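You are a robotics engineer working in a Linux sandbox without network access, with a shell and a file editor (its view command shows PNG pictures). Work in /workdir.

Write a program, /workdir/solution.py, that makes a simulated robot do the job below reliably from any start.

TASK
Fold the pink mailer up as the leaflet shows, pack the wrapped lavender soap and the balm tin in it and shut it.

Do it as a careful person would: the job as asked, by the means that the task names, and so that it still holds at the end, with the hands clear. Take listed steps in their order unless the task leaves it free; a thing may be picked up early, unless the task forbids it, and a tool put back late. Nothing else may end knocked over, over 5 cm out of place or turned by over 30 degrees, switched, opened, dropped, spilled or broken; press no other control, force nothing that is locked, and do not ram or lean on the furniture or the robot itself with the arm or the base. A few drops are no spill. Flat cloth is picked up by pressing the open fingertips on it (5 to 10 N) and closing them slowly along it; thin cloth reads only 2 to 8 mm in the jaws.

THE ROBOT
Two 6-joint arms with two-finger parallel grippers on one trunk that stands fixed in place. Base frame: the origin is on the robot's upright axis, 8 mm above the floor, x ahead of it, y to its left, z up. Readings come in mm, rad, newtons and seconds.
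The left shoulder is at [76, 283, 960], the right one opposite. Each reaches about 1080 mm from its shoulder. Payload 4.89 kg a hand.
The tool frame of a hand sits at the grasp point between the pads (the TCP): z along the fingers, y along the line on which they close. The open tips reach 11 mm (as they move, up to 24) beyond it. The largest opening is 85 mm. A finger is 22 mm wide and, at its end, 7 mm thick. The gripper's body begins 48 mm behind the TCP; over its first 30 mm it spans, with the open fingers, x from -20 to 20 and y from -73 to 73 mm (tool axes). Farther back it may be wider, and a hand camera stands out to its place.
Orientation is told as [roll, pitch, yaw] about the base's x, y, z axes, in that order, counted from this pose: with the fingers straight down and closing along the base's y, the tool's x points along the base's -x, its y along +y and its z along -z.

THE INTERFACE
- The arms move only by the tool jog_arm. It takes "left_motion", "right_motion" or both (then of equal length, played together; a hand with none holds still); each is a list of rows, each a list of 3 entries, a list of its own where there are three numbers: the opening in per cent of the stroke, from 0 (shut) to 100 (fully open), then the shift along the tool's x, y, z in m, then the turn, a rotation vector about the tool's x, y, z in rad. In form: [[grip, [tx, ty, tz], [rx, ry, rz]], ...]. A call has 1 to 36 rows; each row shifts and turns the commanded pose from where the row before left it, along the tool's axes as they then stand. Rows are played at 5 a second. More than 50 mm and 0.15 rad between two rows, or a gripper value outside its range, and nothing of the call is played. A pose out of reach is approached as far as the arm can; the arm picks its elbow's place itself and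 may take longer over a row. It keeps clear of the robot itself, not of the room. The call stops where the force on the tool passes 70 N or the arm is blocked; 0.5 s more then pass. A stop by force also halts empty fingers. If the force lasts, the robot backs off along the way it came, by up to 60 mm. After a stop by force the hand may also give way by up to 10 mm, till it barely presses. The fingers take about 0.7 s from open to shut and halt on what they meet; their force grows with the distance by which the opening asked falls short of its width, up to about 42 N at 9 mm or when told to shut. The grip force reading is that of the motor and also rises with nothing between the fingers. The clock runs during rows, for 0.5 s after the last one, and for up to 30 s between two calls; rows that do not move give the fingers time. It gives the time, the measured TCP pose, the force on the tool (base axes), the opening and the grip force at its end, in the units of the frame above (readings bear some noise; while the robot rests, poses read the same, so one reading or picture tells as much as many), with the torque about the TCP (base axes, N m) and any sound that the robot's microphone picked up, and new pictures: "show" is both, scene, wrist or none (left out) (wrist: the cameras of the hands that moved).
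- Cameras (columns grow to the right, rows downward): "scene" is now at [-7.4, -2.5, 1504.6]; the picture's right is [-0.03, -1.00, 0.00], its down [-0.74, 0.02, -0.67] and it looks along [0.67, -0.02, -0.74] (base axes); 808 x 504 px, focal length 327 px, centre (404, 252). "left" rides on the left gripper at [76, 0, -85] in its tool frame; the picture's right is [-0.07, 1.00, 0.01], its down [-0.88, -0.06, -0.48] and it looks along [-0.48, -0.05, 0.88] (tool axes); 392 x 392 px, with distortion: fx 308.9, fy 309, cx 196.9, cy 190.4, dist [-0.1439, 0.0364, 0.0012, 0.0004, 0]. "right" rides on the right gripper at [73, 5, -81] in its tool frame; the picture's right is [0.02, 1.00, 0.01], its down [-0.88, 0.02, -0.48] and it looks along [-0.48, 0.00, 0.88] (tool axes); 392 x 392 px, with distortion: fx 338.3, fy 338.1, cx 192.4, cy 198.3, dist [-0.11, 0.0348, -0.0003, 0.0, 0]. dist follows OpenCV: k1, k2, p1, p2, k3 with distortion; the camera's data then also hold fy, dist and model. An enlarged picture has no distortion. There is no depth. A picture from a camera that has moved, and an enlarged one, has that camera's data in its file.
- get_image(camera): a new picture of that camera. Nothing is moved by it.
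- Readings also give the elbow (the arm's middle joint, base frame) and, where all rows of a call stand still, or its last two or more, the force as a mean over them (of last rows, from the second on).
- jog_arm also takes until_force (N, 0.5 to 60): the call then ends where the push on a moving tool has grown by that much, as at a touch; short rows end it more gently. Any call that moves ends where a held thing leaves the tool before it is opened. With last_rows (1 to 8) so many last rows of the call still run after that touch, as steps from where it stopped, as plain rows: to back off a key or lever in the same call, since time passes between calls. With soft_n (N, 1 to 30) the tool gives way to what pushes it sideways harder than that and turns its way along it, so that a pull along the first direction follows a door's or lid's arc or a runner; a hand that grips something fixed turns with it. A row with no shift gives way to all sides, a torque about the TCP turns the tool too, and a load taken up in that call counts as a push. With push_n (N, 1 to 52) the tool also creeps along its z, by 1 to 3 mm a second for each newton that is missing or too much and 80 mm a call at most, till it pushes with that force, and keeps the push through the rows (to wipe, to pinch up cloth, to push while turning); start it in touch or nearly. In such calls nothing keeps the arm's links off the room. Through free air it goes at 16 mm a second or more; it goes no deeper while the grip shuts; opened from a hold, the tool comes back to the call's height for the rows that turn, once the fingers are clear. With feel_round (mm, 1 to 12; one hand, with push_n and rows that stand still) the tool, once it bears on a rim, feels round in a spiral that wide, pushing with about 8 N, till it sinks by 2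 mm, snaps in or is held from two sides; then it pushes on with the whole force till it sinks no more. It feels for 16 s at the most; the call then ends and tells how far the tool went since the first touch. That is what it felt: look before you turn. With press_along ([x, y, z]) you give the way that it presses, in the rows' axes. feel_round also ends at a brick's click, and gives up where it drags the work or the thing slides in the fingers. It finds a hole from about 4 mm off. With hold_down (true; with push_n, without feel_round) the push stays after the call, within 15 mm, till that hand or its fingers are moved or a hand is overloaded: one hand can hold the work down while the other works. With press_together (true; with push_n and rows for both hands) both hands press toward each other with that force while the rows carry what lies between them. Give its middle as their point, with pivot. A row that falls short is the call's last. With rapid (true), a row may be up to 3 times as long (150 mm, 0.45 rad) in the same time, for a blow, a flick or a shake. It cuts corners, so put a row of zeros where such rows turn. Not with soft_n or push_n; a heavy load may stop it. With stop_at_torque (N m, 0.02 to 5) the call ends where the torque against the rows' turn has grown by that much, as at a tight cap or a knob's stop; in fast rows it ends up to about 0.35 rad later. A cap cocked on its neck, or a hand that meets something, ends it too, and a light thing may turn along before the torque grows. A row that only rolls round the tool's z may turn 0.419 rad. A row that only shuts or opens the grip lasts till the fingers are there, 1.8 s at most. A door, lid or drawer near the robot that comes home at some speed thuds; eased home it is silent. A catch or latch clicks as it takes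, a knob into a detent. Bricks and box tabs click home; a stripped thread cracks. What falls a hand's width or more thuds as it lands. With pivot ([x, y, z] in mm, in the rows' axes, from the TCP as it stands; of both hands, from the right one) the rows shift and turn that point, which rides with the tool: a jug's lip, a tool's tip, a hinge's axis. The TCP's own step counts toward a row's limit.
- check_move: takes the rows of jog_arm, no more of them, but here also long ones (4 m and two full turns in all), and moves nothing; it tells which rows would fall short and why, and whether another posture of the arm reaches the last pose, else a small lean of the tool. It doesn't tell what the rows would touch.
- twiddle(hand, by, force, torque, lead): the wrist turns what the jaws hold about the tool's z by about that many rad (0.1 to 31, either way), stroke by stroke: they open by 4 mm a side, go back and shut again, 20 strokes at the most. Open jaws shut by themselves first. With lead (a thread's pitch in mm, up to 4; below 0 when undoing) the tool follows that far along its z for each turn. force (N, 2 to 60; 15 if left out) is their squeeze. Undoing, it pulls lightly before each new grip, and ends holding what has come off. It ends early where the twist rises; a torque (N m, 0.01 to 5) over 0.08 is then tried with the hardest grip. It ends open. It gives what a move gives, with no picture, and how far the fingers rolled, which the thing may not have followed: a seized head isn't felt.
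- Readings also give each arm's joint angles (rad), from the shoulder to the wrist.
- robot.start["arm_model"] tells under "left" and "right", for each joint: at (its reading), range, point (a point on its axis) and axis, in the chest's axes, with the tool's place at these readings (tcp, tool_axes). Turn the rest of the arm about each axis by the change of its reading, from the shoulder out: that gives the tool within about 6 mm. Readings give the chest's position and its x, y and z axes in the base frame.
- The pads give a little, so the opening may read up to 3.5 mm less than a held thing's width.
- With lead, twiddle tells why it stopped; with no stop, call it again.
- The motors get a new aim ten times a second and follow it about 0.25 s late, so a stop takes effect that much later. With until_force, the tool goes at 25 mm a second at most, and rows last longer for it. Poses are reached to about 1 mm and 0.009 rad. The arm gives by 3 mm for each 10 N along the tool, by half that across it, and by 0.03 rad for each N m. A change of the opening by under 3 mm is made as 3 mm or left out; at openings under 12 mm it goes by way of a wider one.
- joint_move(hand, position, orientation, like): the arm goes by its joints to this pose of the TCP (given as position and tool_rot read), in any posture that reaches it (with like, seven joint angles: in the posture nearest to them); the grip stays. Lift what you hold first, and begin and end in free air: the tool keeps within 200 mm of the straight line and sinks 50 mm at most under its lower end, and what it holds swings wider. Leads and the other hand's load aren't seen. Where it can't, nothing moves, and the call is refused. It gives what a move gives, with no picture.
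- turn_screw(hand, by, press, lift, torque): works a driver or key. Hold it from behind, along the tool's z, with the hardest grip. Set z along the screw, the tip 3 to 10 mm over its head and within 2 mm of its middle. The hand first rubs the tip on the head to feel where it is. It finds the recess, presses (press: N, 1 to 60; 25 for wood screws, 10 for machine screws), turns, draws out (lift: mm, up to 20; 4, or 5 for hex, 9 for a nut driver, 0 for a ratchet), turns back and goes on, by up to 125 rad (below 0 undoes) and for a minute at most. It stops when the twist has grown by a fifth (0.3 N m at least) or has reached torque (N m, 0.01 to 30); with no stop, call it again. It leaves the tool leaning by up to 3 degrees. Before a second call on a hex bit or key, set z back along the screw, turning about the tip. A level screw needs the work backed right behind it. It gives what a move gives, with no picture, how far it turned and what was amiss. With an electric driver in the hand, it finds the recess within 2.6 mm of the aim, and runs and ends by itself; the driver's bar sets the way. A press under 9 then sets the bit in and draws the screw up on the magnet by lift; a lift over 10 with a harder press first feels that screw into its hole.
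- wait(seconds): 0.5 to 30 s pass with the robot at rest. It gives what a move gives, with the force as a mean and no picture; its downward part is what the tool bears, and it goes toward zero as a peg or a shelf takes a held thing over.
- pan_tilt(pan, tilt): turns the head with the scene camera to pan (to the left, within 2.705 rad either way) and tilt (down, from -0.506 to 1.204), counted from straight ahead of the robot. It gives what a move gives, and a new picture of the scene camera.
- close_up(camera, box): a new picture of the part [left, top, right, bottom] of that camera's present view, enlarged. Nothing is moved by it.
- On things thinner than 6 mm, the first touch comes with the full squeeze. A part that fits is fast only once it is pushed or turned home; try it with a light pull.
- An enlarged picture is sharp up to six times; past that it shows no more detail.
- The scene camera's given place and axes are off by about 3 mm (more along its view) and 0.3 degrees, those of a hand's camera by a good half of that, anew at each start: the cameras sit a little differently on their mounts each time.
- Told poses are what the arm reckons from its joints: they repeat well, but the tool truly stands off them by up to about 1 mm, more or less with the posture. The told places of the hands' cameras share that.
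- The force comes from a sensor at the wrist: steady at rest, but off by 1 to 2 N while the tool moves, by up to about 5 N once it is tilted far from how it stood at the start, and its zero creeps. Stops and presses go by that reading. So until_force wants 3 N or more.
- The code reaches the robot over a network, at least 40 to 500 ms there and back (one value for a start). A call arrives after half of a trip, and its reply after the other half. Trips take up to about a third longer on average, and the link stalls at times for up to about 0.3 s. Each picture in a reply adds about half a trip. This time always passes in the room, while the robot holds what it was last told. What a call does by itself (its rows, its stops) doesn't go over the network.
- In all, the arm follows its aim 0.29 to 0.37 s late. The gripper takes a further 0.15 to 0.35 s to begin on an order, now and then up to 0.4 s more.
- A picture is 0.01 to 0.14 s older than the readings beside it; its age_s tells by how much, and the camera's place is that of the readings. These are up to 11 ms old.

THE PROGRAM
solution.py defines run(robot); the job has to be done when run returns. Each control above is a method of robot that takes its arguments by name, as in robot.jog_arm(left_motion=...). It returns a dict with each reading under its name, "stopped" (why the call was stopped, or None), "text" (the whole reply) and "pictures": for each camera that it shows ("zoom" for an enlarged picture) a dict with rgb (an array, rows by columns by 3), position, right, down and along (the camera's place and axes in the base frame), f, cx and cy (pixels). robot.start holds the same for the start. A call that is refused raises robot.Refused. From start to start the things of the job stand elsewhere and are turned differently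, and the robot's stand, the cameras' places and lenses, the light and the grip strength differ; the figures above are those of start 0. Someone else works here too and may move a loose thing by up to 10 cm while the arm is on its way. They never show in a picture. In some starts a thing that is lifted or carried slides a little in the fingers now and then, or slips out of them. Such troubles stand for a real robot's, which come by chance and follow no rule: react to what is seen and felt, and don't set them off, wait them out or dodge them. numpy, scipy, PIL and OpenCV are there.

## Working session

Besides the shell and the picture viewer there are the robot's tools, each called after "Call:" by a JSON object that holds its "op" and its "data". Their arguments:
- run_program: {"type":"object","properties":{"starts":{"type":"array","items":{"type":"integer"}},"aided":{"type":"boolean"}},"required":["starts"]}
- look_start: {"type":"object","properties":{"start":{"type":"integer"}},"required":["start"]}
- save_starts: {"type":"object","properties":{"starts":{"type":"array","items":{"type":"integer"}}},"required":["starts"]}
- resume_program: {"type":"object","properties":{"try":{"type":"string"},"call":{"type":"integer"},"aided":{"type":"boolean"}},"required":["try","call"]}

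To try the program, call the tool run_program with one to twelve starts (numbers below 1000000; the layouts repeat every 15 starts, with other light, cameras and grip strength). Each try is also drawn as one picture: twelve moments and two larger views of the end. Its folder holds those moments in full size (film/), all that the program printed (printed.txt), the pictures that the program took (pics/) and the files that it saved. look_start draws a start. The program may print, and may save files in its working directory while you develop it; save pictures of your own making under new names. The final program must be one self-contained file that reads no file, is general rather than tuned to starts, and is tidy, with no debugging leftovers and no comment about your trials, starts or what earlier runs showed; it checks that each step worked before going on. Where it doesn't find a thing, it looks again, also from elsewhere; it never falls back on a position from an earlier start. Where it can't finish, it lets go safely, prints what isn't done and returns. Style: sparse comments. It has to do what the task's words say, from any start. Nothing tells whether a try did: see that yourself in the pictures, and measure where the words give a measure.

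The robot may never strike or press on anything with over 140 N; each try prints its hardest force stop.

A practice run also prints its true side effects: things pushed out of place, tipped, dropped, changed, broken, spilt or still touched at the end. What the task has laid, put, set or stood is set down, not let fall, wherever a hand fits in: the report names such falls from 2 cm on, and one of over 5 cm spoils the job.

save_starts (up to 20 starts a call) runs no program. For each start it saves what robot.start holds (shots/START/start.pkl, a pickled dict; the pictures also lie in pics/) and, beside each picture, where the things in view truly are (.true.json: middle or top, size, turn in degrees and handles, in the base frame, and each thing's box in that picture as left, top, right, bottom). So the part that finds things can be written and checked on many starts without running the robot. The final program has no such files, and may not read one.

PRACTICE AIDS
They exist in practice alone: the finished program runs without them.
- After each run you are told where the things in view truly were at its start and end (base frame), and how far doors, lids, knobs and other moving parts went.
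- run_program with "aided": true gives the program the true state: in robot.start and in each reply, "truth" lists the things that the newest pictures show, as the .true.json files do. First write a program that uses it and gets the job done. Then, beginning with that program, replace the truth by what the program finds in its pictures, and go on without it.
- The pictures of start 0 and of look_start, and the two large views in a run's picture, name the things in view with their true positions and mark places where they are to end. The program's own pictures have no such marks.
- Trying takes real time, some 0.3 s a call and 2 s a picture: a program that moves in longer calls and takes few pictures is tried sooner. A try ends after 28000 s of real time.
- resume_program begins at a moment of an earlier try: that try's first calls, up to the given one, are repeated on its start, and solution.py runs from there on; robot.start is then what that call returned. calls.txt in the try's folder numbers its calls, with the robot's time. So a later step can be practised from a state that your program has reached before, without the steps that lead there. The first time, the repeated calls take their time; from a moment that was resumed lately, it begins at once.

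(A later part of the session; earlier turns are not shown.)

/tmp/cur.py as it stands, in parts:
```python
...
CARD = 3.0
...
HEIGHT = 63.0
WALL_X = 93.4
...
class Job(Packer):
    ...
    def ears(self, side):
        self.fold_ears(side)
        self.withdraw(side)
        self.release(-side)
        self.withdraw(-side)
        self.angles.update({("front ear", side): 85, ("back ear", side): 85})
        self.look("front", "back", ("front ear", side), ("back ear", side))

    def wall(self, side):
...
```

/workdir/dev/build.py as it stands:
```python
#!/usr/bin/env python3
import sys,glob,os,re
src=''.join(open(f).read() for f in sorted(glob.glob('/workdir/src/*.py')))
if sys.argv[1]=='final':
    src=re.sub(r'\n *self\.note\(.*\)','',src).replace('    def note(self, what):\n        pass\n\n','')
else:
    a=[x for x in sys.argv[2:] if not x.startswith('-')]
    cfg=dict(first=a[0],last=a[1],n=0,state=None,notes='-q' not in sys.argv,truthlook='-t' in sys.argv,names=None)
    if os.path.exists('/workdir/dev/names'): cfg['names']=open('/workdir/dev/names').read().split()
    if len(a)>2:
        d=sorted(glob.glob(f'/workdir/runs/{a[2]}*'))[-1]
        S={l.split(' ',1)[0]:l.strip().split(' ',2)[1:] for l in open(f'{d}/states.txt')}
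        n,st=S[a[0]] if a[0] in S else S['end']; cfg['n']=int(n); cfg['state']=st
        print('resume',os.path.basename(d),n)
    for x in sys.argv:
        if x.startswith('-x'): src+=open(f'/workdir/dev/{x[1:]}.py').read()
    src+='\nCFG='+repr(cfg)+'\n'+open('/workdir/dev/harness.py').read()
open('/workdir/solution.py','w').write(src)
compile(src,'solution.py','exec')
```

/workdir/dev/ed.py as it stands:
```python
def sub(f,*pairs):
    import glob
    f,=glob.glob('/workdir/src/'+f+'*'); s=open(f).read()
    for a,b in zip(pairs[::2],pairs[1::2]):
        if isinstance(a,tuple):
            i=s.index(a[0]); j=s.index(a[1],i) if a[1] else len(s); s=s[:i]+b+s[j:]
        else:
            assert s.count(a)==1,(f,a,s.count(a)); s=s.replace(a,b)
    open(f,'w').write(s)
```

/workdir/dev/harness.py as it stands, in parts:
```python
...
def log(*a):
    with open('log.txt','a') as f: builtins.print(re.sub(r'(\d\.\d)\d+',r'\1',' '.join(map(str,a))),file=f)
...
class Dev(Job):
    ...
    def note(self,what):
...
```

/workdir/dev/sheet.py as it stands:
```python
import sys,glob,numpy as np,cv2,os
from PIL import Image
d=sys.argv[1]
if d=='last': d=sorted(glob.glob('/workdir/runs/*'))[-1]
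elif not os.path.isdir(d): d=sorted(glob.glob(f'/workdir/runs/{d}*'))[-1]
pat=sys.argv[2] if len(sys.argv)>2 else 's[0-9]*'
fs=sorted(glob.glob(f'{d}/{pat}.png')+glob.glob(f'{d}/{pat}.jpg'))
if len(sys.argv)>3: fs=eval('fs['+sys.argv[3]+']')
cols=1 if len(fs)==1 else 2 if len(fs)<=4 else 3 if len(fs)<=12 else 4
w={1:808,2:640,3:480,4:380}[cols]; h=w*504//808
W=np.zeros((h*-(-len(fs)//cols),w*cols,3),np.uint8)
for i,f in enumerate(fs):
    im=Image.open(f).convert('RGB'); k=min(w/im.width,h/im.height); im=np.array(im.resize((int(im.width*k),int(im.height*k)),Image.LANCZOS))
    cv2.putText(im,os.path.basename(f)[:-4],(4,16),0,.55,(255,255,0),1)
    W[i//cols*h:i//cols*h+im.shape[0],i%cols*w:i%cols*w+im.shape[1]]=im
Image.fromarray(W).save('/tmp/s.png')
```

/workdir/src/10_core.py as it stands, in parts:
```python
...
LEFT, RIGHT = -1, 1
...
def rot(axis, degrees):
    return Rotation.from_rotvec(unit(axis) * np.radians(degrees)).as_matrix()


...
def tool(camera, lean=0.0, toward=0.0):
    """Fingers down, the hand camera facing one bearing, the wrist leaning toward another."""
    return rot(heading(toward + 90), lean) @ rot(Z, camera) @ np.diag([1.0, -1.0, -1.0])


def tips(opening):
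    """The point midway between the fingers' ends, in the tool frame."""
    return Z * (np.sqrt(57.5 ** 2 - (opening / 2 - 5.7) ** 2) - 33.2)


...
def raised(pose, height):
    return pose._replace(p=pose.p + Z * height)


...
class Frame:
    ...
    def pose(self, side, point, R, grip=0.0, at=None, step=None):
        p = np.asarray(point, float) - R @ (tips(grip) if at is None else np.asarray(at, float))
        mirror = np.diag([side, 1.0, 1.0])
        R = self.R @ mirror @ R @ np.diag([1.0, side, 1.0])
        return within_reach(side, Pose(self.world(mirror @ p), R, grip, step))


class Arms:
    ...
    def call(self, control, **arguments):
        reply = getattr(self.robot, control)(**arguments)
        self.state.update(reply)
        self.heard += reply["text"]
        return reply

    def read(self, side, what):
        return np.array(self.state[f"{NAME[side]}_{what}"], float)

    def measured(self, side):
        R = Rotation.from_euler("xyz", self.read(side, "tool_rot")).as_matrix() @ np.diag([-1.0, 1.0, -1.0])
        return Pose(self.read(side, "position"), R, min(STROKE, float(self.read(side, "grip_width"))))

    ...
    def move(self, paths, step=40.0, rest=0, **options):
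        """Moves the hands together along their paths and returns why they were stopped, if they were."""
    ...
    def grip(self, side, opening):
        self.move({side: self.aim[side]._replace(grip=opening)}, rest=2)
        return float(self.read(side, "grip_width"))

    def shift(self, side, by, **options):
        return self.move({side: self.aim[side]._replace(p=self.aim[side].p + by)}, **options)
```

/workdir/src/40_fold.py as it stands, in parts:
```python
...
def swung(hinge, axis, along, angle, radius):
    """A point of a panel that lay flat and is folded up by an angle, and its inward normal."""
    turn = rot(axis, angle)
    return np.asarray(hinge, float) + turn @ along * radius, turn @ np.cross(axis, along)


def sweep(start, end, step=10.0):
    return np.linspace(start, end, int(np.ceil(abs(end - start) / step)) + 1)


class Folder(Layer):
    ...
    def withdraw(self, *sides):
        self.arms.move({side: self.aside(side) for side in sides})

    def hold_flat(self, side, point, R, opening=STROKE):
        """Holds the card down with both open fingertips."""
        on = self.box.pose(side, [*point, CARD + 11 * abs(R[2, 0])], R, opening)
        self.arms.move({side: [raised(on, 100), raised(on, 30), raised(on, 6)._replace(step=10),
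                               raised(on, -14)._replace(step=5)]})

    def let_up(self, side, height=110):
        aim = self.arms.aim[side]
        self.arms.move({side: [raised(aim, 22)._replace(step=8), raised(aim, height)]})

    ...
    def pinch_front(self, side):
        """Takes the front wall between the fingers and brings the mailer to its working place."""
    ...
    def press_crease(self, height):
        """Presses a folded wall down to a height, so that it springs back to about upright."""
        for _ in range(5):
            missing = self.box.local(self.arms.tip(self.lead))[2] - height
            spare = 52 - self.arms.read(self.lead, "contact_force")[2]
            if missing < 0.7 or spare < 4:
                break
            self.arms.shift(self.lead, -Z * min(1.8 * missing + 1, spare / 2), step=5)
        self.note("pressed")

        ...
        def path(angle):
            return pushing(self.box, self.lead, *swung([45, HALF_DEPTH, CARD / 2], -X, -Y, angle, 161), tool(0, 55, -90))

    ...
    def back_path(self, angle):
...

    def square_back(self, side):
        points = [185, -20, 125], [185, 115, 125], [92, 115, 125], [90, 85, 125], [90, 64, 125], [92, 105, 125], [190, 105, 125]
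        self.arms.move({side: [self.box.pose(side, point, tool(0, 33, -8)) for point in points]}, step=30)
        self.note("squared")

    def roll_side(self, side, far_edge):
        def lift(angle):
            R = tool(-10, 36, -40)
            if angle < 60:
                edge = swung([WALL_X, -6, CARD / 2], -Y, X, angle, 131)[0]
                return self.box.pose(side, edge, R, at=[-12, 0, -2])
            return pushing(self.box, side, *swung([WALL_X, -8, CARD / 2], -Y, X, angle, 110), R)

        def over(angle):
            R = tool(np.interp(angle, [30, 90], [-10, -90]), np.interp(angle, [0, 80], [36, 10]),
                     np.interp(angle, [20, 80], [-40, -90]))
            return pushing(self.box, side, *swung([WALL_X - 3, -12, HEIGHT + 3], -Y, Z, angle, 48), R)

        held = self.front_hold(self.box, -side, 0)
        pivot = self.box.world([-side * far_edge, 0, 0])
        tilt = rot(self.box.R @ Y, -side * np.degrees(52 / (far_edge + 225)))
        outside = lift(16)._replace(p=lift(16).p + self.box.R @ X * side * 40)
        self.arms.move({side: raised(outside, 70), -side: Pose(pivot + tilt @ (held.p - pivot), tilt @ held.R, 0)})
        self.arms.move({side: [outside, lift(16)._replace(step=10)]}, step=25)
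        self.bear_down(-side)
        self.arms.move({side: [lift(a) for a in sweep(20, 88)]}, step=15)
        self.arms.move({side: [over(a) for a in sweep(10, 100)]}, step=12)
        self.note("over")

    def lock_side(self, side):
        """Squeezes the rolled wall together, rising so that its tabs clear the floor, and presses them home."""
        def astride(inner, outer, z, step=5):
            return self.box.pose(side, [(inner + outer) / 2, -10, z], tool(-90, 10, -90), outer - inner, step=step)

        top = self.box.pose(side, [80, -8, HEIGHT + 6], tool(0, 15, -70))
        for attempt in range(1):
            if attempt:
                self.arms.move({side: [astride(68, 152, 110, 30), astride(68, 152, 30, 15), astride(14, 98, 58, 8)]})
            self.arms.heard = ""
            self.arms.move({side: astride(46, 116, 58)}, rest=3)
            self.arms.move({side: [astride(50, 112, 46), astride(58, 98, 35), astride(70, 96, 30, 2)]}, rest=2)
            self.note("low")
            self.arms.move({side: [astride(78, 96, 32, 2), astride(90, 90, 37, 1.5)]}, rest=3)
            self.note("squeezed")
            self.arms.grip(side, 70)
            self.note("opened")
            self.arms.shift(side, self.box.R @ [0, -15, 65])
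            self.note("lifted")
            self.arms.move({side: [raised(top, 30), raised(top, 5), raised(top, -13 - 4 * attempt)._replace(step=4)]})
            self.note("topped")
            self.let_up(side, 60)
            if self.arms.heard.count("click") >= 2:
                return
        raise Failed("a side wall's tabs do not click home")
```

View /tmp/s.png

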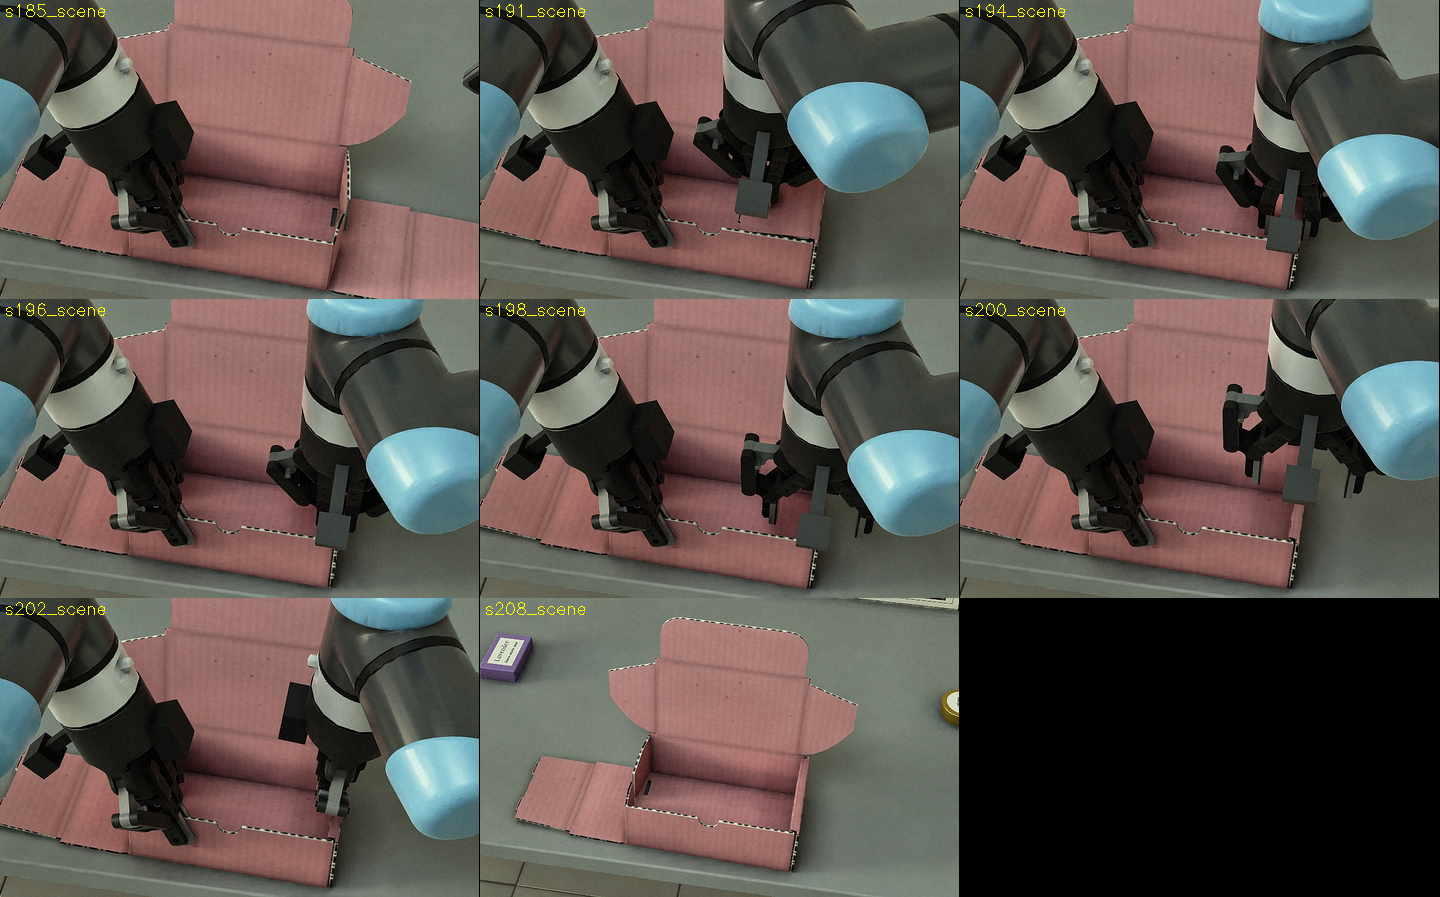

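```bash
cd /workdir && cat > dev/x1.py <<'E'

def _x(self):
    side=RIGHT
    self.pinch_front(-side); self.note("pinched")
    go=lambda *pts: self.arms.move({side: [self.box.pose(side, point, tool(0, 33, -8)) for point in pts]}, step=30)
    go([185, -20, 125], [185, 115, 125], [92, 115, 125])
    for y in (64,60,55):
        go([90, 85, 125], [90, y, 125]); self.note(f"at{y}")
        go([92,105,125]); self.note("off")
    self.arms.call('wait',seconds=15); self.note("waited")
    go([100,105,125],[100,105,60],[85,90,52],[80,64,52]); self.note("low")
    go([80,59,52]); self.note("low")
    go([85,95,52]); self.note("off")
Job.x=_x
E
python3 dev/build.py dev wallR x 036 -x1
```

```text
resume 036_start0 179
```

Call:
{"op": "resume_program", "data": {"try": "036_start0", "call": 179, "aided": true}}

```text
start 0: the program ran to its end; ended at 451 s after 27 calls; force stops 0; side effects: gift box front is still touched; gift box right dust is still touched; picture: runs/038_start0/film.png
truly, at the start (base frame, mm): pink mailer middle [801.0, 145.0, 734.0], turned 147.0 degrees; wrapped lavender soap middle [742.0, 341.0, 743.0], turned 17.0 degrees; pink mailer inside top [798.0, 141.0, 735.0], turned 147.0 degrees; balm tin middle [716.0, -222.0, 741.0], turned 176.0 degrees; pink mailer right inner wall middle [638.0, 250.0, 734.0], turned to 0.0 degrees (shut 90.0, open 0.0); pink mailer right wall top middle [666.0, 231.0, 734.0], turned to 0.0 degrees (shut 90.0, open 0.0); pink mailer right outer wall middle [696.0, 213.0, 734.0], turned to -0.0 degrees (shut 90.0, open 0.0); pink mailer right front ear middle [751.0, 280.0, 734.0], turned to -0.0 degrees (shut 90.0, open 0.0); pink mailer tuck flap middle [661.0, -71.0, 734.0], turned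 to -0.0 degrees (shut 90.0, open 0.0); hair tonic bottle middle [696.0, -408.0, 807.0], turned 156.0 degrees; pink mailer right back ear middle [657.0, 134.0, 734.0], turned to 0.0 degrees (shut 90.0, open 0.0); toothpaste tube middle [821.0, -373.0, 812.0], turned 33.0 degrees; pink mailer lid middle [706.0, -2.0, 734.0], turned to -0.0 degrees (shut 90.0, open 0.0); pink mailer right lid wing middle [617.0, 55.0, 734.0], turned to 0.0 degrees (shut 90.0, open 0.0); pink mailer left lid wing middle [794.0, -59.0, 734.0], turned to 0.0 degrees (shut 90.0, open 0.0); pink mailer front wall middle [848.0, 218.0, 734.0], turned to 0.0 degrees (shut 90.0, open 0.0)
truly, at the end (base frame, mm): pink mailer middle [675.0, 74.0, 734.0], turned -93.0 degrees; wrapped lavender soap middle [911.0, 393.0, 743.0], turned -1.0 degrees; pink mailer inside top [679.0, 74.0, 736.0], turned -93.0 degrees; balm tin middle [908.0, -217.0, 741.0], turned 172.0 degrees; pink mailer front wall middle [618.0, 77.0, 766.0], turned to 89.6 degrees (shut 90.0, open 0.0); pink mailer left front ear middle [648.0, 169.0, 765.0], turned to 83.3 degrees (shut 90.0, open 0.0); pink mailer right lid wing middle [707.0, -29.0, 851.0], turned to 31.2 degrees (shut 90.0, open 0.0); pink mailer right back ear middle [700.0, -21.0, 763.0], turned to 81.3 degrees (shut 90.0, open 0.0); pink mailer left back ear middle [710.0, 166.0, 763.0], turned to 81.7 degrees (shut 90.0, open 0.0); pink mailer left outer wall middle [681.0, 199.0, 734.0], turned to -0.1 degrees (shut 90.0, open 0.0); pink mailer back wall middle [730.0, 71.0, 766.0], turned to 92.4 degrees (shut 90.0, open 0.0); pink mailer lid middle [724.0, 72.0, 852.0], turned to 2.6 degrees (shut 90.0, open 0.0); pink mailer right outer wall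 middle [668.0, -51.0, 734.0], turned to 0.1 degrees (shut 90.0, open 0.0); pink mailer right front ear middle [638.0, -16.0, 765.0], turned to 84.6 degrees (shut 90.0, open 0.0); pink mailer right wall top middle [666.0, -85.0, 734.0], turned to -0.2 degrees (shut 90.0, open 0.0); pink mailer left lid wing middle [729.0, 177.0, 852.0], turned to 0.3 degrees (shut 90.0, open 0.0)
truly, parts that move: pink mailer right inner wall turns from 90 (shut) to 0 (open) degrees: 0 at the start, 0 to 0.3 on the way, 0.3 at the end; pink mailer right wall top turns from 90 (shut) to 0 (open) degrees: 0 at the start, -0.3 to 0 on the way, -0.2 at the end; pink mailer right outer wall turns from 90 (shut) to 0 (open) degrees: -0 at the start, -0.4 to 0.1 on the way, 0.1 at the end; pink mailer right front ear turns from 90 (shut) to 0 (open) degrees: -0 at the start, -0 to 84.7 on the way, 84.6 at the end; pink mailer tuck flap turns from 90 (shut) to 0 (open) degrees: -0 at the start, -0 to 0.5 on the way, 0.5 at the end; pink mailer right back ear turns from 90 (shut) to 0 (open) degrees: 0 at the start, 0 to 81.4 on the way, 81.3 at the end; pink mailer lid turns from 90 (shut) to 0 (open) degrees: -0 at the start, -0 to 8.4 on the way, 2.6 at the end; pink mailer right lid wing turns from 90 (shut) to 0 (open) degrees: 0 at the start, 0 to 50.1 on the way, 31.2 at the end
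```

```bash
cd /workdir && dev/l | cut -c1-200 | sed 's/lbe=.*lfe=83//'
```

```text
/workdir/runs/038_start0
== x 180 t=411
  183 pinched: l(-38,-56,36)F(-2,0,0)g2.9 | m(0,1,0)y-0 bw=76  rbe=81 rfe=85
  186 at64: l(-39,-56,36)F(-3,-1,0)g2.9 r(91,65,128)F(3,0,3)g0.0 | m(-1,0,0)y-0 bw=92  rbe=81 rfe=85 rlw=4
  188 off: l(-38,-56,37)F(-1,0,0)g2.9 r(92,105,126)F(0,-1,-1)g0.0 | m(0,1,0)y-0 bw=84  rbe=81 rfe=85
  190 at60: l(-39,-56,36)F(-3,-2,0)g2.9 r(91,60,126)F(2,0,1)g0.0 | m(-1,0,0)y-0 bw=92  l=5 rbe=81 rfe=85 rlw=5
  192 off: l(-38,-56,37)F(-1,0,0)g2.9 r(92,105,125)F(0,-1,-1)g0.0 | m(0,1,0)y-0 bw=88  rbe=81 rfe=85
  194 at55: l(-38,-56,36)F(-3,-1,0)g2.9 r(90,56,126)F(1,0,0)g0.0 | m(0,0,1)y-0 bw=92  l=7 rbe=81 rfe=85 rlw=6
  196 off: l(-38,-56,37)F(-1,-1,0)g2.9 r(92,105,125)F(0,-1,-1)g0.0 | m(0,1,0)y-0 bw=88  rbe=81 rfe=85
  198 waited: l(-38,-56,36)F(-1,-1,0)g2.9 r(92,106,125)F(0,-1,-1)g0.0 | m(0,1,0)y-0 bw=85  rbe=81 rfe=85
  200 low: l(-38,-57,36)F(-3,-4,-1)g3.2 r(81,65,52)F(2,3,-1)g0.0 | m(0,-1,3)y-1 bw=92 fw=92  l=8 rbe=81 rfe=85 rlw=50
  202 low: l(-39,-58,36)F(-5,-7,0)g3.2 r(82,62,52)F(4,7,-2)g0.0 | m(1,-2,3)y-2 bw=92 fw=92  l=8 rbe=81 rfe=85 rlw=49
  204 off: l(-39,-56,37)F(-2,-1,0)g2.9 r(86,95,52)F(1,-1,-1)g0.0 | m(0,1,0)y-0 bw=92  l=3 rbe=81 rfe=85 rlw=31
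== done t=451 real=78
```

```bash
cd /workdir; cat > dev/x1.py <<'E'

def _x(self):
    side=RIGHT
    def astride(inner, outer, z, step=5):
        return self.box.pose(side, [(inner + outer) / 2, -10, z], tool(-90, 10, -90), outer - inner, step=step)
    self.note("squeezed")
    self.arms.grip(side,8.5); self.note("light")
    for d in (7,7,7):
        self.arms.shift(side,-Z*d,step=3,rest=2); self.note("down")
        if self.arms.read(side,'contact_force')[2]>40: break
    self.arms.grip(side,14); self.note("loose")
    self.arms.grip(side,24); self.note("loose")
    self.arms.move({side:astride(55,125,45)},rest=3); self.note("open")
Job.x=_x
E
python3 dev/build.py dev 191 x 036 -x1
```

```text
resume 036_start0 191
```

Call:
{"op": "resume_program", "data": {"try": "036_start0", "call": 191, "aided": true}}

```text
start 0: the program ran to its end; ended at 464 s after 19 calls; force stops 0; side effects: gift box front is still touched; gift box right inner is still touched; picture: runs/039_start0/film.png
truly, at the start (base frame, mm): pink mailer middle [801.0, 145.0, 734.0], turned 147.0 degrees; wrapped lavender soap middle [742.0, 341.0, 743.0], turned 17.0 degrees; pink mailer inside top [798.0, 141.0, 735.0], turned 147.0 degrees; balm tin middle [716.0, -222.0, 741.0], turned 176.0 degrees; pink mailer right inner wall middle [638.0, 250.0, 734.0], turned to 0.0 degrees (shut 90.0, open 0.0); pink mailer right wall top middle [666.0, 231.0, 734.0], turned to 0.0 degrees (shut 90.0, open 0.0); pink mailer right outer wall middle [696.0, 213.0, 734.0], turned to -0.0 degrees (shut 90.0, open 0.0); pink mailer right front ear middle [751.0, 280.0, 734.0], turned to -0.0 degrees (shut 90.0, open 0.0); pink mailer tuck flap middle [661.0, -71.0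, 734.0], turned to -0.0 degrees (shut 90.0, open 0.0); hair tonic bottle middle [696.0, -408.0, 807.0], turned 156.0 degrees; pink mailer right back ear middle [657.0, 134.0, 734.0], turned to 0.0 degrees (shut 90.0, open 0.0); toothpaste tube middle [821.0, -373.0, 812.0], turned 33.0 degrees; pink mailer lid middle [706.0, -2.0, 734.0], turned to -0.0 degrees (shut 90.0, open 0.0); pink mailer right lid wing middle [617.0, 55.0, 734.0], turned to 0.0 degrees (shut 90.0, open 0.0); pink mailer left lid wing middle [794.0, -59.0, 734.0], turned to 0.0 degrees (shut 90.0, open 0.0); pink mailer front wall middle [848.0, 218.0, 734.0], turned to 0.0 degrees (shut 90.0, open 0.0)
truly, at the end (base frame, mm): pink mailer middle [675.0, 74.0, 734.0], turned -93.0 degrees; wrapped lavender soap middle [911.0, 393.0, 743.0], turned -1.0 degrees; pink mailer inside top [679.0, 73.0, 736.0], turned -93.0 degrees; pink mailer right wall top middle [670.0, -24.0, 799.0], turned to 49.5 degrees (shut 90.0, open 0.0); pink mailer right inner wall middle [671.0, 4.0, 784.0], turned to 80.0 degrees (shut 90.0, open 0.0); pink mailer right outer wall middle [670.0, -23.0, 766.0], turned to 84.0 degrees (shut 90.0, open 0.0); pink mailer right front ear middle [639.0, -15.0, 764.0], turned to 89.1 degrees (shut 90.0, open 0.0); pink mailer front wall middle [619.0, 77.0, 765.0], turned to 89.7 degrees (shut 90.0, open 0.0); pink mailer right back ear middle [705.0, -19.0, 767.0], turned to 88.4 degrees (shut 90.0, open 0.0); pink mailer left front ear middle [648.0, 168.0, 764.0], turned to 83.3 degrees (shut 90.0, open 0.0); pink mailer right lid wing middle [739.0, -35.0, 852.0], turned to 0.3 degrees (shut 90.0, open 0.0); pink mailer left back ear middle [715.0, 165.0, 767.0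], turned to 81.7 degrees (shut 90.0, open 0.0); pink mailer left outer wall middle [682.0, 198.0, 734.0], turned to 0.8 degrees (shut 90.0, open 0.0); pink mailer back wall middle [735.0, 70.0, 765.0], turned to 83.4 degrees (shut 90.0, open 0.0); pink mailer lid middle [745.0, 70.0, 851.0], turned to 0.5 degrees (shut 90.0, open 0.0); pink mailer left wall top middle [684.0, 233.0, 735.0], turned to 1.0 degrees (shut 90.0, open 0.0)
truly, parts that move: pink mailer right inner wall turns from 90 (shut) to 0 (open) degrees: 0 at the start, 0 to 113.3 on the way, 80 at the end; pink mailer right wall top turns from 90 (shut) to 0 (open) degrees: 0 at the start, -0.3 to 73.9 on the way, 49.5 at the end; pink mailer right outer wall turns from 90 (shut) to 0 (open) degrees: -0 at the start, -0 to 90.4 on the way, 84 at the end; pink mailer right front ear turns from 90 (shut) to 0 (open) degrees: -0 at the start, -0 to 90 on the way, 89.1 at the end; pink mailer tuck flap turns from 90 (shut) to 0 (open) degrees: -0 at the start, -0 to -0 on the way, -0 at the end; pink mailer right back ear turns from 90 (shut) to 0 (open) degrees: 0 at the start, 0 to 89.9 on the way, 88.4 at the end; pink mailer lid turns from 90 (shut) to 0 (open) degrees: -0 at the start, -0 to 0.6 on the way, 0.5 at the end; pink mailer right lid wing turns from 90 (shut) to 0 (open) degrees: 0 at the start, 0 to 0.3 on the way, 0.3 at the end
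```

```bash
cd /workdir && dev/l | cut -c1-200 | sed 's/lbe=.*lfe=83//'
```

```text
/workdir/runs/039_start0
== x 192 t=445
  192 squeezed: l(-38,-55,38)F(-2,-1,13)g2.9 r(90,-10,35)F(-2,-2,-7)g9.7 | m(1,2,2)y-0 bw=83  riw=112 rwt=68
  194 light: l(-38,-55,37)F(0,0,12)g2.9 r(90,-9,35)F(2,1,1)g9.4 | m(0,2,0)y-0 bw=83  riw=113 rwt=67
  196 down: l(-38,-55,37)F(0,0,11)g2.9 r(90,-10,33)F(1,-1,6)g9.4 | m(0,1,0)y-0 bw=83  riw=113 rwt=67
  198 down: l(-38,-55,37)F(0,0,11)g2.9 r(91,-10,26)F(2,0,6)g9.4 | m(0,1,0)y-0 bw=83  riw=112 rwt=68
  202 down: l(-38,-55,37)F(-2,1,11)g2.9 r(90,-10,19)F(1,-2,6)g9.4 | m(0,1,0)y-0 bw=83  riw=110 rwt=70
  204 loose: l(-38,-55,37)F(-2,0,11)g2.9 r(90,-10,19)F(-1,-1,1)g14.0 | m(0,1,0)y-0 bw=83  riw=108 rwt=68
  206 loose: l(-38,-55,37)F(-1,0,11)g2.9 r(90,-10,20)F(-1,0,1)g24.5 | m(0,1,0)y-0 bw=83  riw=104 rwt=66
  208 open: l(-38,-55,37)F(-2,0,11)g2.9 r(90,-10,45)F(0,-1,0)g69.8 | m(0,1,0)y-0 bw=83  rbe=88 riw=80 row=84 rwt=50
== done t=464 real=44
```

```bash
cd /workdir && python3 - <<'E'
import sys; sys.path.insert(0,'dev')
from ed import sub
sub('40',('    def square_back','    def roll_side'),'''    def square_back(self, side):
        """Nudges the back wall upright, or its ear would stand in the way of the side wall's top."""
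        def at(x, y, step=40):
            return self.box.pose(side, [x, y, 125], tool(0, 33, -8), step=step)

        self.arms.move({side: [at(185, -20), at(185, 115), at(92, 115), at(88, 85), at(88, 60, 13), at(88, 60),
                               at(88, 76, 4), at(95, 95), at(190, 95)]})
        self.note("squared")

''',('    def lock_side',None),'''    def astride_wall(self, side, inner, outer, z, step=5, lean=0):
        turn, hinge = rot(Y, lean), np.array([WALL_X, 0, CARD / 2])
        return self.box.pose(side, hinge + turn @ ([(inner + outer) / 2, -10, z] - hinge), turn @ tool(-90, 10, -90),
                             outer - inner, step=step)

    def gather_side(self, side):
        """Brings a side wall that has sprung open back over the ears."""
        self.arms.move({side: [self.astride_wall(side, *shape) for shape in
                               ((57, 110, 140, 30, 45), (57, 110, 52, 12, 45),
                                *((55, 96, 52, 10, lean) for lean in sweep(45, 0)))]})
        self.note("gathered")

    def lock_side(self, side):
        """Squeezes the rolled wall together, rising so that its tabs clear the floor, and presses them home."""
        def astride(*shapes, rest):
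            self.arms.move({side: [self.astride_wall(side, *shape) for shape in shapes]}, rest=rest)

        self.arms.heard = ""
        astride((46, 116, 58), rest=3)
        astride((50, 112, 46), (58, 98, 35), (70, 96, 30, 2), rest=2)
        astride((78, 96, 32, 2), (90, 90, 37, 1.5), rest=3)
        self.note("squeezed")
        self.arms.grip(side, 70)
        self.arms.shift(side, self.box.R @ [0, -15, 65])
        top = self.box.pose(side, [80, -8, HEIGHT + 6], tool(0, 15, -70))
        self.arms.move({side: [raised(top, 30), raised(top, 5), raised(top, -15)._replace(step=4)]})
        self.note("topped")
        self.let_up(side, 60)
        return self.arms.heard.count("click") >= 2
''')
E
cat > dev/x1.py <<'E'

def _x(self):
    side=RIGHT
    self.arms.aim[side]=self.arms.measured(side)._replace(grip=0)
    self.note("sprung"); self.withdraw(side)
    self.square_back(side); self.gather_side(side); log(self.lock_side(side)); self.note("end")
Job.x=_x
E
sed -n '192,197p' runs/036_start0/calls.txt | cut -c1-100; python3 dev/build.py dev 191 x 036 -x1
```

```text
192 447.4 s jog_arm
193 448.6 s jog_arm
194 452.7 s jog_arm
195 454.2 s jog_arm
196 460.0 s jog_arm
197 463.2 s jog_arm
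resume 036_start0 191
```

Call:
{"op": "resume_program", "data": {"try": "036_start0", "call": 195, "aided": true}}

```text
start 0: the program ran to its end; ended at 491 s after 18 calls; force stops 0; side effects: gift box front is still touched; picture: runs/040_start0/film.png
truly, at the start (base frame, mm): pink mailer middle [801.0, 145.0, 734.0], turned 147.0 degrees; wrapped lavender soap middle [742.0, 341.0, 743.0], turned 17.0 degrees; pink mailer inside top [798.0, 141.0, 735.0], turned 147.0 degrees; balm tin middle [716.0, -222.0, 741.0], turned 176.0 degrees; pink mailer right inner wall middle [638.0, 250.0, 734.0], turned to 0.0 degrees (shut 90.0, open 0.0); pink mailer right wall top middle [666.0, 231.0, 734.0], turned to 0.0 degrees (shut 90.0, open 0.0); pink mailer right outer wall middle [696.0, 213.0, 734.0], turned to -0.0 degrees (shut 90.0, open 0.0); pink mailer right front ear middle [751.0, 280.0, 734.0], turned to -0.0 degrees (shut 90.0, open 0.0); pink mailer tuck flap middle [661.0, -71.0, 734.0], turned to -0.0 degrees (shut 90.0, open 0.0); hair tonic bottle middle [696.0, -408.0, 807.0], turned 156.0 degrees; pink mailer right back ear middle [657.0, 134.0, 734.0], turned to 0.0 degrees (shut 90.0, open 0.0); toothpaste tube middle [821.0, -373.0, 812.0], turned 33.0 degrees; pink mailer lid middle [706.0, -2.0, 734.0], turned to -0.0 degrees (shut 90.0, open 0.0); pink mailer right lid wing middle [617.0, 55.0, 734.0], turned to 0.0 degrees (shut 90.0, open 0.0); pink mailer left lid wing middle [794.0, -59.0, 734.0], turned to 0.0 degrees (shut 90.0, open 0.0); pink mailer front wall middle [848.0, 218.0, 734.0], turned to 0.0 degrees (shut 90.0, open 0.0)
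truly, at the end (base frame, mm): pink mailer middle [675.0, 74.0, 734.0], turned -93.0 degrees; wrapped lavender soap middle [911.0, 393.0, 743.0], turned -1.0 degrees; pink mailer inside top [679.0, 74.0, 736.0], turned -93.0 degrees; pink mailer front wall middle [619.0, 77.0, 765.0], turned to 89.5 degrees (shut 90.0, open 0.0); pink mailer left front ear middle [648.0, 168.0, 764.0], turned to 83.3 degrees (shut 90.0, open 0.0); pink mailer right inner wall middle [670.0, -43.0, 804.0], turned to 71.6 degrees (shut 90.0, open 0.0); pink mailer right lid wing middle [732.0, -34.0, 852.0], turned to 1.3 degrees (shut 90.0, open 0.0); pink mailer left back ear middle [713.0, 166.0, 765.0], turned to 81.7 degrees (shut 90.0, open 0.0); pink mailer right front ear middle [639.0, -16.0, 764.0], turned to 85.4 degrees (shut 90.0, open 0.0); pink mailer right wall top middle [669.0, -66.0, 781.0], turned to 25.4 degrees (shut 90.0, open 0.0); pink mailer left outer wall middle [681.0, 199.0, 734.0], turned to 0.6 degrees (shut 90.0, open 0.0); pink mailer right back ear middle [704.0, -19.0, 765.0], turned to 86.1 degrees (shut 90.0, open 0.0); pink mailer lid middle [737.0, 71.0, 852.0], turned to -0.6 degrees (shut 90.0, open 0.0); pink mailer right outer wall middle [670.0, -42.0, 756.0], turned to 43.4 degrees (shut 90.0, open 0.0); pink mailer back wall middle [733.0, 71.0, 766.0], turned to 87.7 degrees (shut 90.0, open 0.0); pink mailer tuck flap middle [741.0, 71.0, 935.0], turned to 0.5 degrees (shut 90.0, open 0.0)
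truly, parts that move: pink mailer right inner wall turns from 90 (shut) to 0 (open) degrees: 0 at the start, 0 to 122.8 on the way, 71.6 at the end; pink mailer right wall top turns from 90 (shut) to 0 (open) degrees: 0 at the start, 0 to 68.5 on the way, 25.4 at the end; pink mailer right outer wall turns from 90 (shut) to 0 (open) degrees: -0 at the start, -0 to 90 on the way, 43.4 at the end; pink mailer right front ear turns from 90 (shut) to 0 (open) degrees: -0 at the start, -0 to 89.6 on the way, 85.4 at the end; pink mailer tuck flap turns from 90 (shut) to 0 (open) degrees: -0 at the start, -0 to 0.5 on the way, 0.5 at the end; pink mailer right back ear turns from 90 (shut) to 0 (open) degrees: 0 at the start, 0 to 86.1 on the way, 86.1 at the end; pink mailer lid turns from 90 (shut) to 0 (open) degrees: -0 at the start, -0.7 to 1.5 on the way, -0.6 at the end; pink mailer right lid wing turns from 90 (shut) to 0 (open) degrees: 0 at the start, 0 to 1.3 on the way, 1.3 at the end
```

```bash
cd /workdir && dev/l | cut -c1-200 | sed 's/lbe=.*lfe=83//'
```

```text
/workdir/runs/040_start0
== x 192 t=455
  192 sprung: l(-39,-55,37)F(-2,0,12)g2.9 r(80,-8,117)F(0,-1,0)g0.0 | m(0,2,0)y-0 bw=84  rfe=86 riw=62 row=46 rwt=40
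  195 squared: l(-39,-55,36)F(0,-1,11)g2.9 r(190,95,124)F(0,-1,0)g0.0 | m(-1,1,0)y-0 bw=88  rfe=86 riw=61 rwt=40
  197 gathered: l(-41,-55,36)F(-11,-2,10)g3.2 r(78,-7,58)F(13,2,6)g51.1 | m(-4,2,0)y1 bw=92  riw=107 row=80 rwt=5
  201 squeezed: l(-35,-56,36)F(6,1,9)g2.9 r(83,-9,50)F(-13,-3,20)g42.1 | m(2,1,0)y-0 bw=92  riw=123 row=83
  205 topped: l(-38,-55,36)F(1,1,8)g2.9 r(79,-8,68)F(1,-7,27)g0.0 | m(0,1,0)y-0 bw=88  rfe=87 row=43 rwt=32
False
  207 end: l(-38,-55,36)F(1,0,8)g2.9 r(81,-7,114)F(0,-1,-1)g0.0 | m(0,1,0)y-0 bw=88  rbe=86 rfe=85 riw=72 row=43 rwt=25
== done t=491 real=82
```

```bash
cd /workdir && python3 dev/sheet.py last 's[0-9]*' 1:5
```

```text
(no output)
```

View /tmp/s.png

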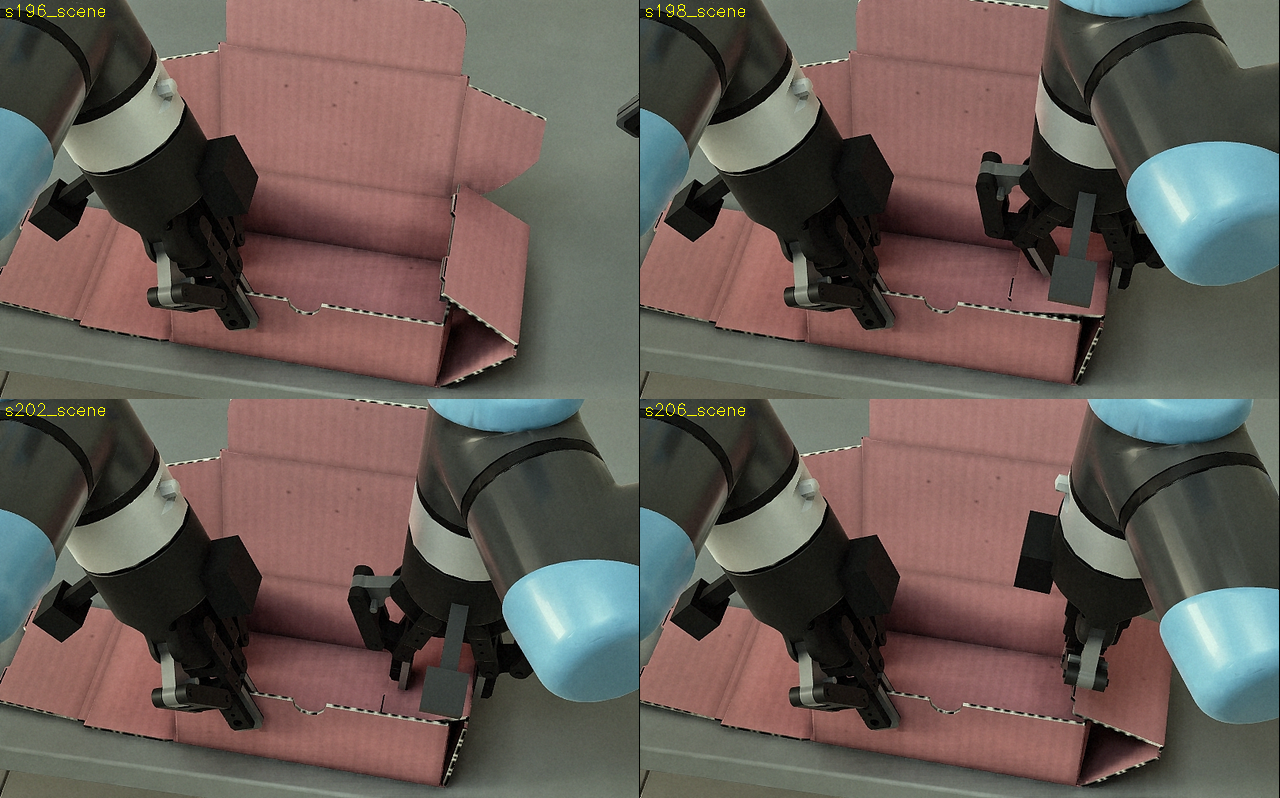

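```bash
cd /workdir && python3 - <<'E'
import sys; sys.path.insert(0,'dev')
from ed import sub
sub('40',('        self.note("over")','        self.note("squeezed")'),'''        self.note("over")
        self.straddle(side, (46, 116, 58), rest=3)
        self.straddle(side, (50, 112, 46), (58, 98, 35), (70, 96, 30, 2))

    def straddle(self, side, *stages, rest=2):
        """Goes through stages of inner fingertip, outer fingertip, height and step, astride a side wall."""
        def astride(inner, outer, z, step=5):
            return self.box.pose(side, [(inner + outer) / 2, -10, z], tool(-90, 10, -90), outer - inner, step=step)

        self.arms.move({side: [astride(*stage) for stage in stages]}, rest=rest)

    def gather_side(self, side):
        """Brings a side wall that has sprung open back over the ears, with the outer fingertip alone."""
        def path(angle, radius=53, step=10):
            point, normal = swung([WALL_X, -10, CARD / 2], -Y, X, angle, radius)
            R = rot(Y, np.interp(angle, [40, 90], [58, 22])) @ tool(-90, 10, -90)
            return self.box.pose(side, point - normal * CARD / 2, R, 55, at=tips(55) - Y * 27.5, step=step)

        self.arms.move({side: [raised(path(28, 120, 40), 90), path(28, 120, 30), *map(path, sweep(28, 90))]})
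        self.note("gathered")
        self.straddle(side, (40, 95, 56), (45, 96, 45), (56, 96, 35), (70, 96, 29, 2))
        self.note("low")

    def lock_side(self, side):
        """Squeezes the rolled wall together, rising so that its tabs clear the floor, and presses them home."""
        self.arms.heard = ""
        self.straddle(side, (78, 96, 32, 2), (90, 90, 37, 1.5), rest=3)
''')
E
python3 dev/build.py dev 191 x 036 -x1
```

```text
resume 036_start0 191
```

Call:
{"op": "resume_program", "data": {"try": "036_start0", "call": 195, "aided": true}}

```text
start 0: the program ran to its end; ended at 491 s after 18 calls; force stops 0; side effects: gift box front is still touched; picture: runs/041_start0/film.png
truly, at the start (base frame, mm): pink mailer middle [801.0, 145.0, 734.0], turned 147.0 degrees; wrapped lavender soap middle [742.0, 341.0, 743.0], turned 17.0 degrees; pink mailer inside top [798.0, 141.0, 735.0], turned 147.0 degrees; balm tin middle [716.0, -222.0, 741.0], turned 176.0 degrees; pink mailer right inner wall middle [638.0, 250.0, 734.0], turned to 0.0 degrees (shut 90.0, open 0.0); pink mailer right wall top middle [666.0, 231.0, 734.0], turned to 0.0 degrees (shut 90.0, open 0.0); pink mailer right outer wall middle [696.0, 213.0, 734.0], turned to -0.0 degrees (shut 90.0, open 0.0); pink mailer right front ear middle [751.0, 280.0, 734.0], turned to -0.0 degrees (shut 90.0, open 0.0); pink mailer tuck flap middle [661.0, -71.0, 734.0], turned to -0.0 degrees (shut 90.0, open 0.0); hair tonic bottle middle [696.0, -408.0, 807.0], turned 156.0 degrees; pink mailer right back ear middle [657.0, 134.0, 734.0], turned to 0.0 degrees (shut 90.0, open 0.0); toothpaste tube middle [821.0, -373.0, 812.0], turned 33.0 degrees; pink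 mailer lid middle [706.0, -2.0, 734.0], turned to -0.0 degrees (shut 90.0, open 0.0); pink mailer right lid wing middle [617.0, 55.0, 734.0], turned to 0.0 degrees (shut 90.0, open 0.0); pink mailer left lid wing middle [794.0, -59.0, 734.0], turned to 0.0 degrees (shut 90.0, open 0.0); pink mailer front wall middle [848.0, 218.0, 734.0], turned to 0.0 degrees (shut 90.0, open 0.0)
truly, at the end (base frame, mm): pink mailer middle [675.0, 74.0, 734.0], turned -93.0 degrees; wrapped lavender soap middle [911.0, 393.0, 743.0], turned -1.0 degrees; pink mailer inside top [679.0, 74.0, 736.0], turned -93.0 degrees; pink mailer front wall middle [619.0, 77.0, 765.0], turned to 89.4 degrees (shut 90.0, open 0.0); pink mailer left front ear middle [648.0, 169.0, 764.0], turned to 83.3 degrees (shut 90.0, open 0.0); pink mailer right inner wall middle [670.0, -34.0, 802.0], turned to 66.1 degrees (shut 90.0, open 0.0); pink mailer right lid wing middle [733.0, -34.0, 852.0], turned to 1.0 degrees (shut 90.0, open 0.0); pink mailer right wall top middle [669.0, -61.0, 785.0], turned to 38.2 degrees (shut 90.0, open 0.0); pink mailer left back ear middle [714.0, 166.0, 766.0], turned to 81.7 degrees (shut 90.0, open 0.0); pink mailer right front ear middle [639.0, -16.0, 764.0], turned to 85.9 degrees (shut 90.0, open 0.0); pink mailer left outer wall middle [682.0, 199.0, 734.0], turned to 0.8 degrees (shut 90.0, open 0.0); pink mailer lid middle [738.0, 71.0, 852.0], turned to 1.2 degrees (shut 90.0, open 0.0); pink mailer right outer wall middle [670.0, -40.0, 758.0], turned to 48.4 degrees (shut 90.0, open 0.0); pink mailer back wall middle [734.0, 71.0, 766.0], turned to 86.4 degrees (shut 90.0, open 0.0); pink mailer tuck flap middle [741.0, 71.0, 934.0], turned to 0.5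 degrees (shut 90.0, open 0.0); pink mailer left wall top middle [683.0, 234.0, 735.0], turned to 1.0 degrees (shut 90.0, open 0.0)
truly, parts that move: pink mailer right inner wall turns from 90 (shut) to 0 (open) degrees: 0 at the start, 0 to 114.3 on the way, 66.1 at the end; pink mailer right wall top turns from 90 (shut) to 0 (open) degrees: 0 at the start, 0 to 68.5 on the way, 38.2 at the end; pink mailer right outer wall turns from 90 (shut) to 0 (open) degrees: -0 at the start, -0 to 90.1 on the way, 48.4 at the end; pink mailer right front ear turns from 90 (shut) to 0 (open) degrees: -0 at the start, -0 to 89.7 on the way, 85.9 at the end; pink mailer tuck flap turns from 90 (shut) to 0 (open) degrees: -0 at the start, -0 to 0.5 on the way, 0.5 at the end; pink mailer right back ear turns from 90 (shut) to 0 (open) degrees: 0 at the start, 0 to 0 on the way, 0 at the end; pink mailer lid turns from 90 (shut) to 0 (open) degrees: -0 at the start, -0 to 1.5 on the way, 1.2 at the end; pink mailer right lid wing turns from 90 (shut) to 0 (open) degrees: 0 at the start, 0 to 1 on the way, 1 at the end
```

```bash
cd /workdir && dev/l | cut -c1-200 | sed 's/lbe=.*lfe=83//'; cat > dev/x1.py <<'E'

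def _x(self):
    L=self.lead
    self.hold_flat(-L, [185, 0], tool(0, 20, 0))
    start = self.back_path(21)
    beside = start._replace(p=start.p + self.box.R @ X * L* 65)
    self.arms.move({L: [self.box.pose(L, [160, -60, 110], tool(-30, 33, -50)), raised(beside, 20), start._replace(step=20)]})
    self.arms.move({L: [self.back_path(a) for a in sweep(30, 60)]}, step=20)
    for height in (27, 24, 22, 20, 19):
        self.arms.move({L: [self.back_path(a) for a in (*sweep(70, 110, 15), *sweep(118, 160, 6))]}, step=25)
        self.press_crease(height)
        self.arms.move({L: [self.back_path(a) for a in (155, 140, 132, 125, 110, 90, 70)]})
        self.note("rest")
Job.x=_x
E
sed -i 's/spare = 52 - /spare = 58 - /' src/40_fold.py; python3 dev/build.py dev back x 035 -x1
```

```text
/workdir/runs/041_start0
== x 192 t=455
  192 sprung: l(-39,-55,37)F(-2,0,12)g2.9 r(80,-8,117)F(0,-1,0)g0.0 | m(0,2,0)y-0 bw=84  rfe=86 riw=62 row=46 rwt=40
  195 squared: l(-39,-55,36)F(-3,0,11)g2.9 r(190,95,124)F(0,-1,-1)g0.0 | m(-1,1,0)y-0 bw=88  rfe=86 riw=62 rwt=40
  197 gathered: l(-39,-55,36)F(0,0,11)g2.9 r(70,-11,64)F(2,-1,-1)g54.7 | m(0,1,0)y-0 bw=86  riw=62 rwt=40
  199 low: l(-39,-55,36)F(-3,0,10)g2.9 r(83,-10,29)F(-1,-1,1)g26.3 | m(-1,2,0)y-0 bw=86  riw=96 row=88 rwt=62
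  201 squeezed: l(-39,-55,37)F(-2,0,11)g2.9 r(90,-10,35)F(-1,-2,-6)g9.4 | m(0,2,2)y-0 bw=86  riw=114 rwt=66
  205 topped: l(-38,-55,36)F(1,2,8)g2.9 r(76,-8,68)F(-5,-6,27)g0.0 | m(0,1,0)y-0 bw=86  rfe=86 row=51 rwt=34
False
  207 end: l(-38,-55,36)F(-1,0,10)g2.9 r(80,-8,113)F(0,-1,0)g0.0 | m(0,1,0)y-0 bw=86  rfe=86 riw=66 row=48 rwt=38
== done t=490 real=76
resume 035_start0 122
```

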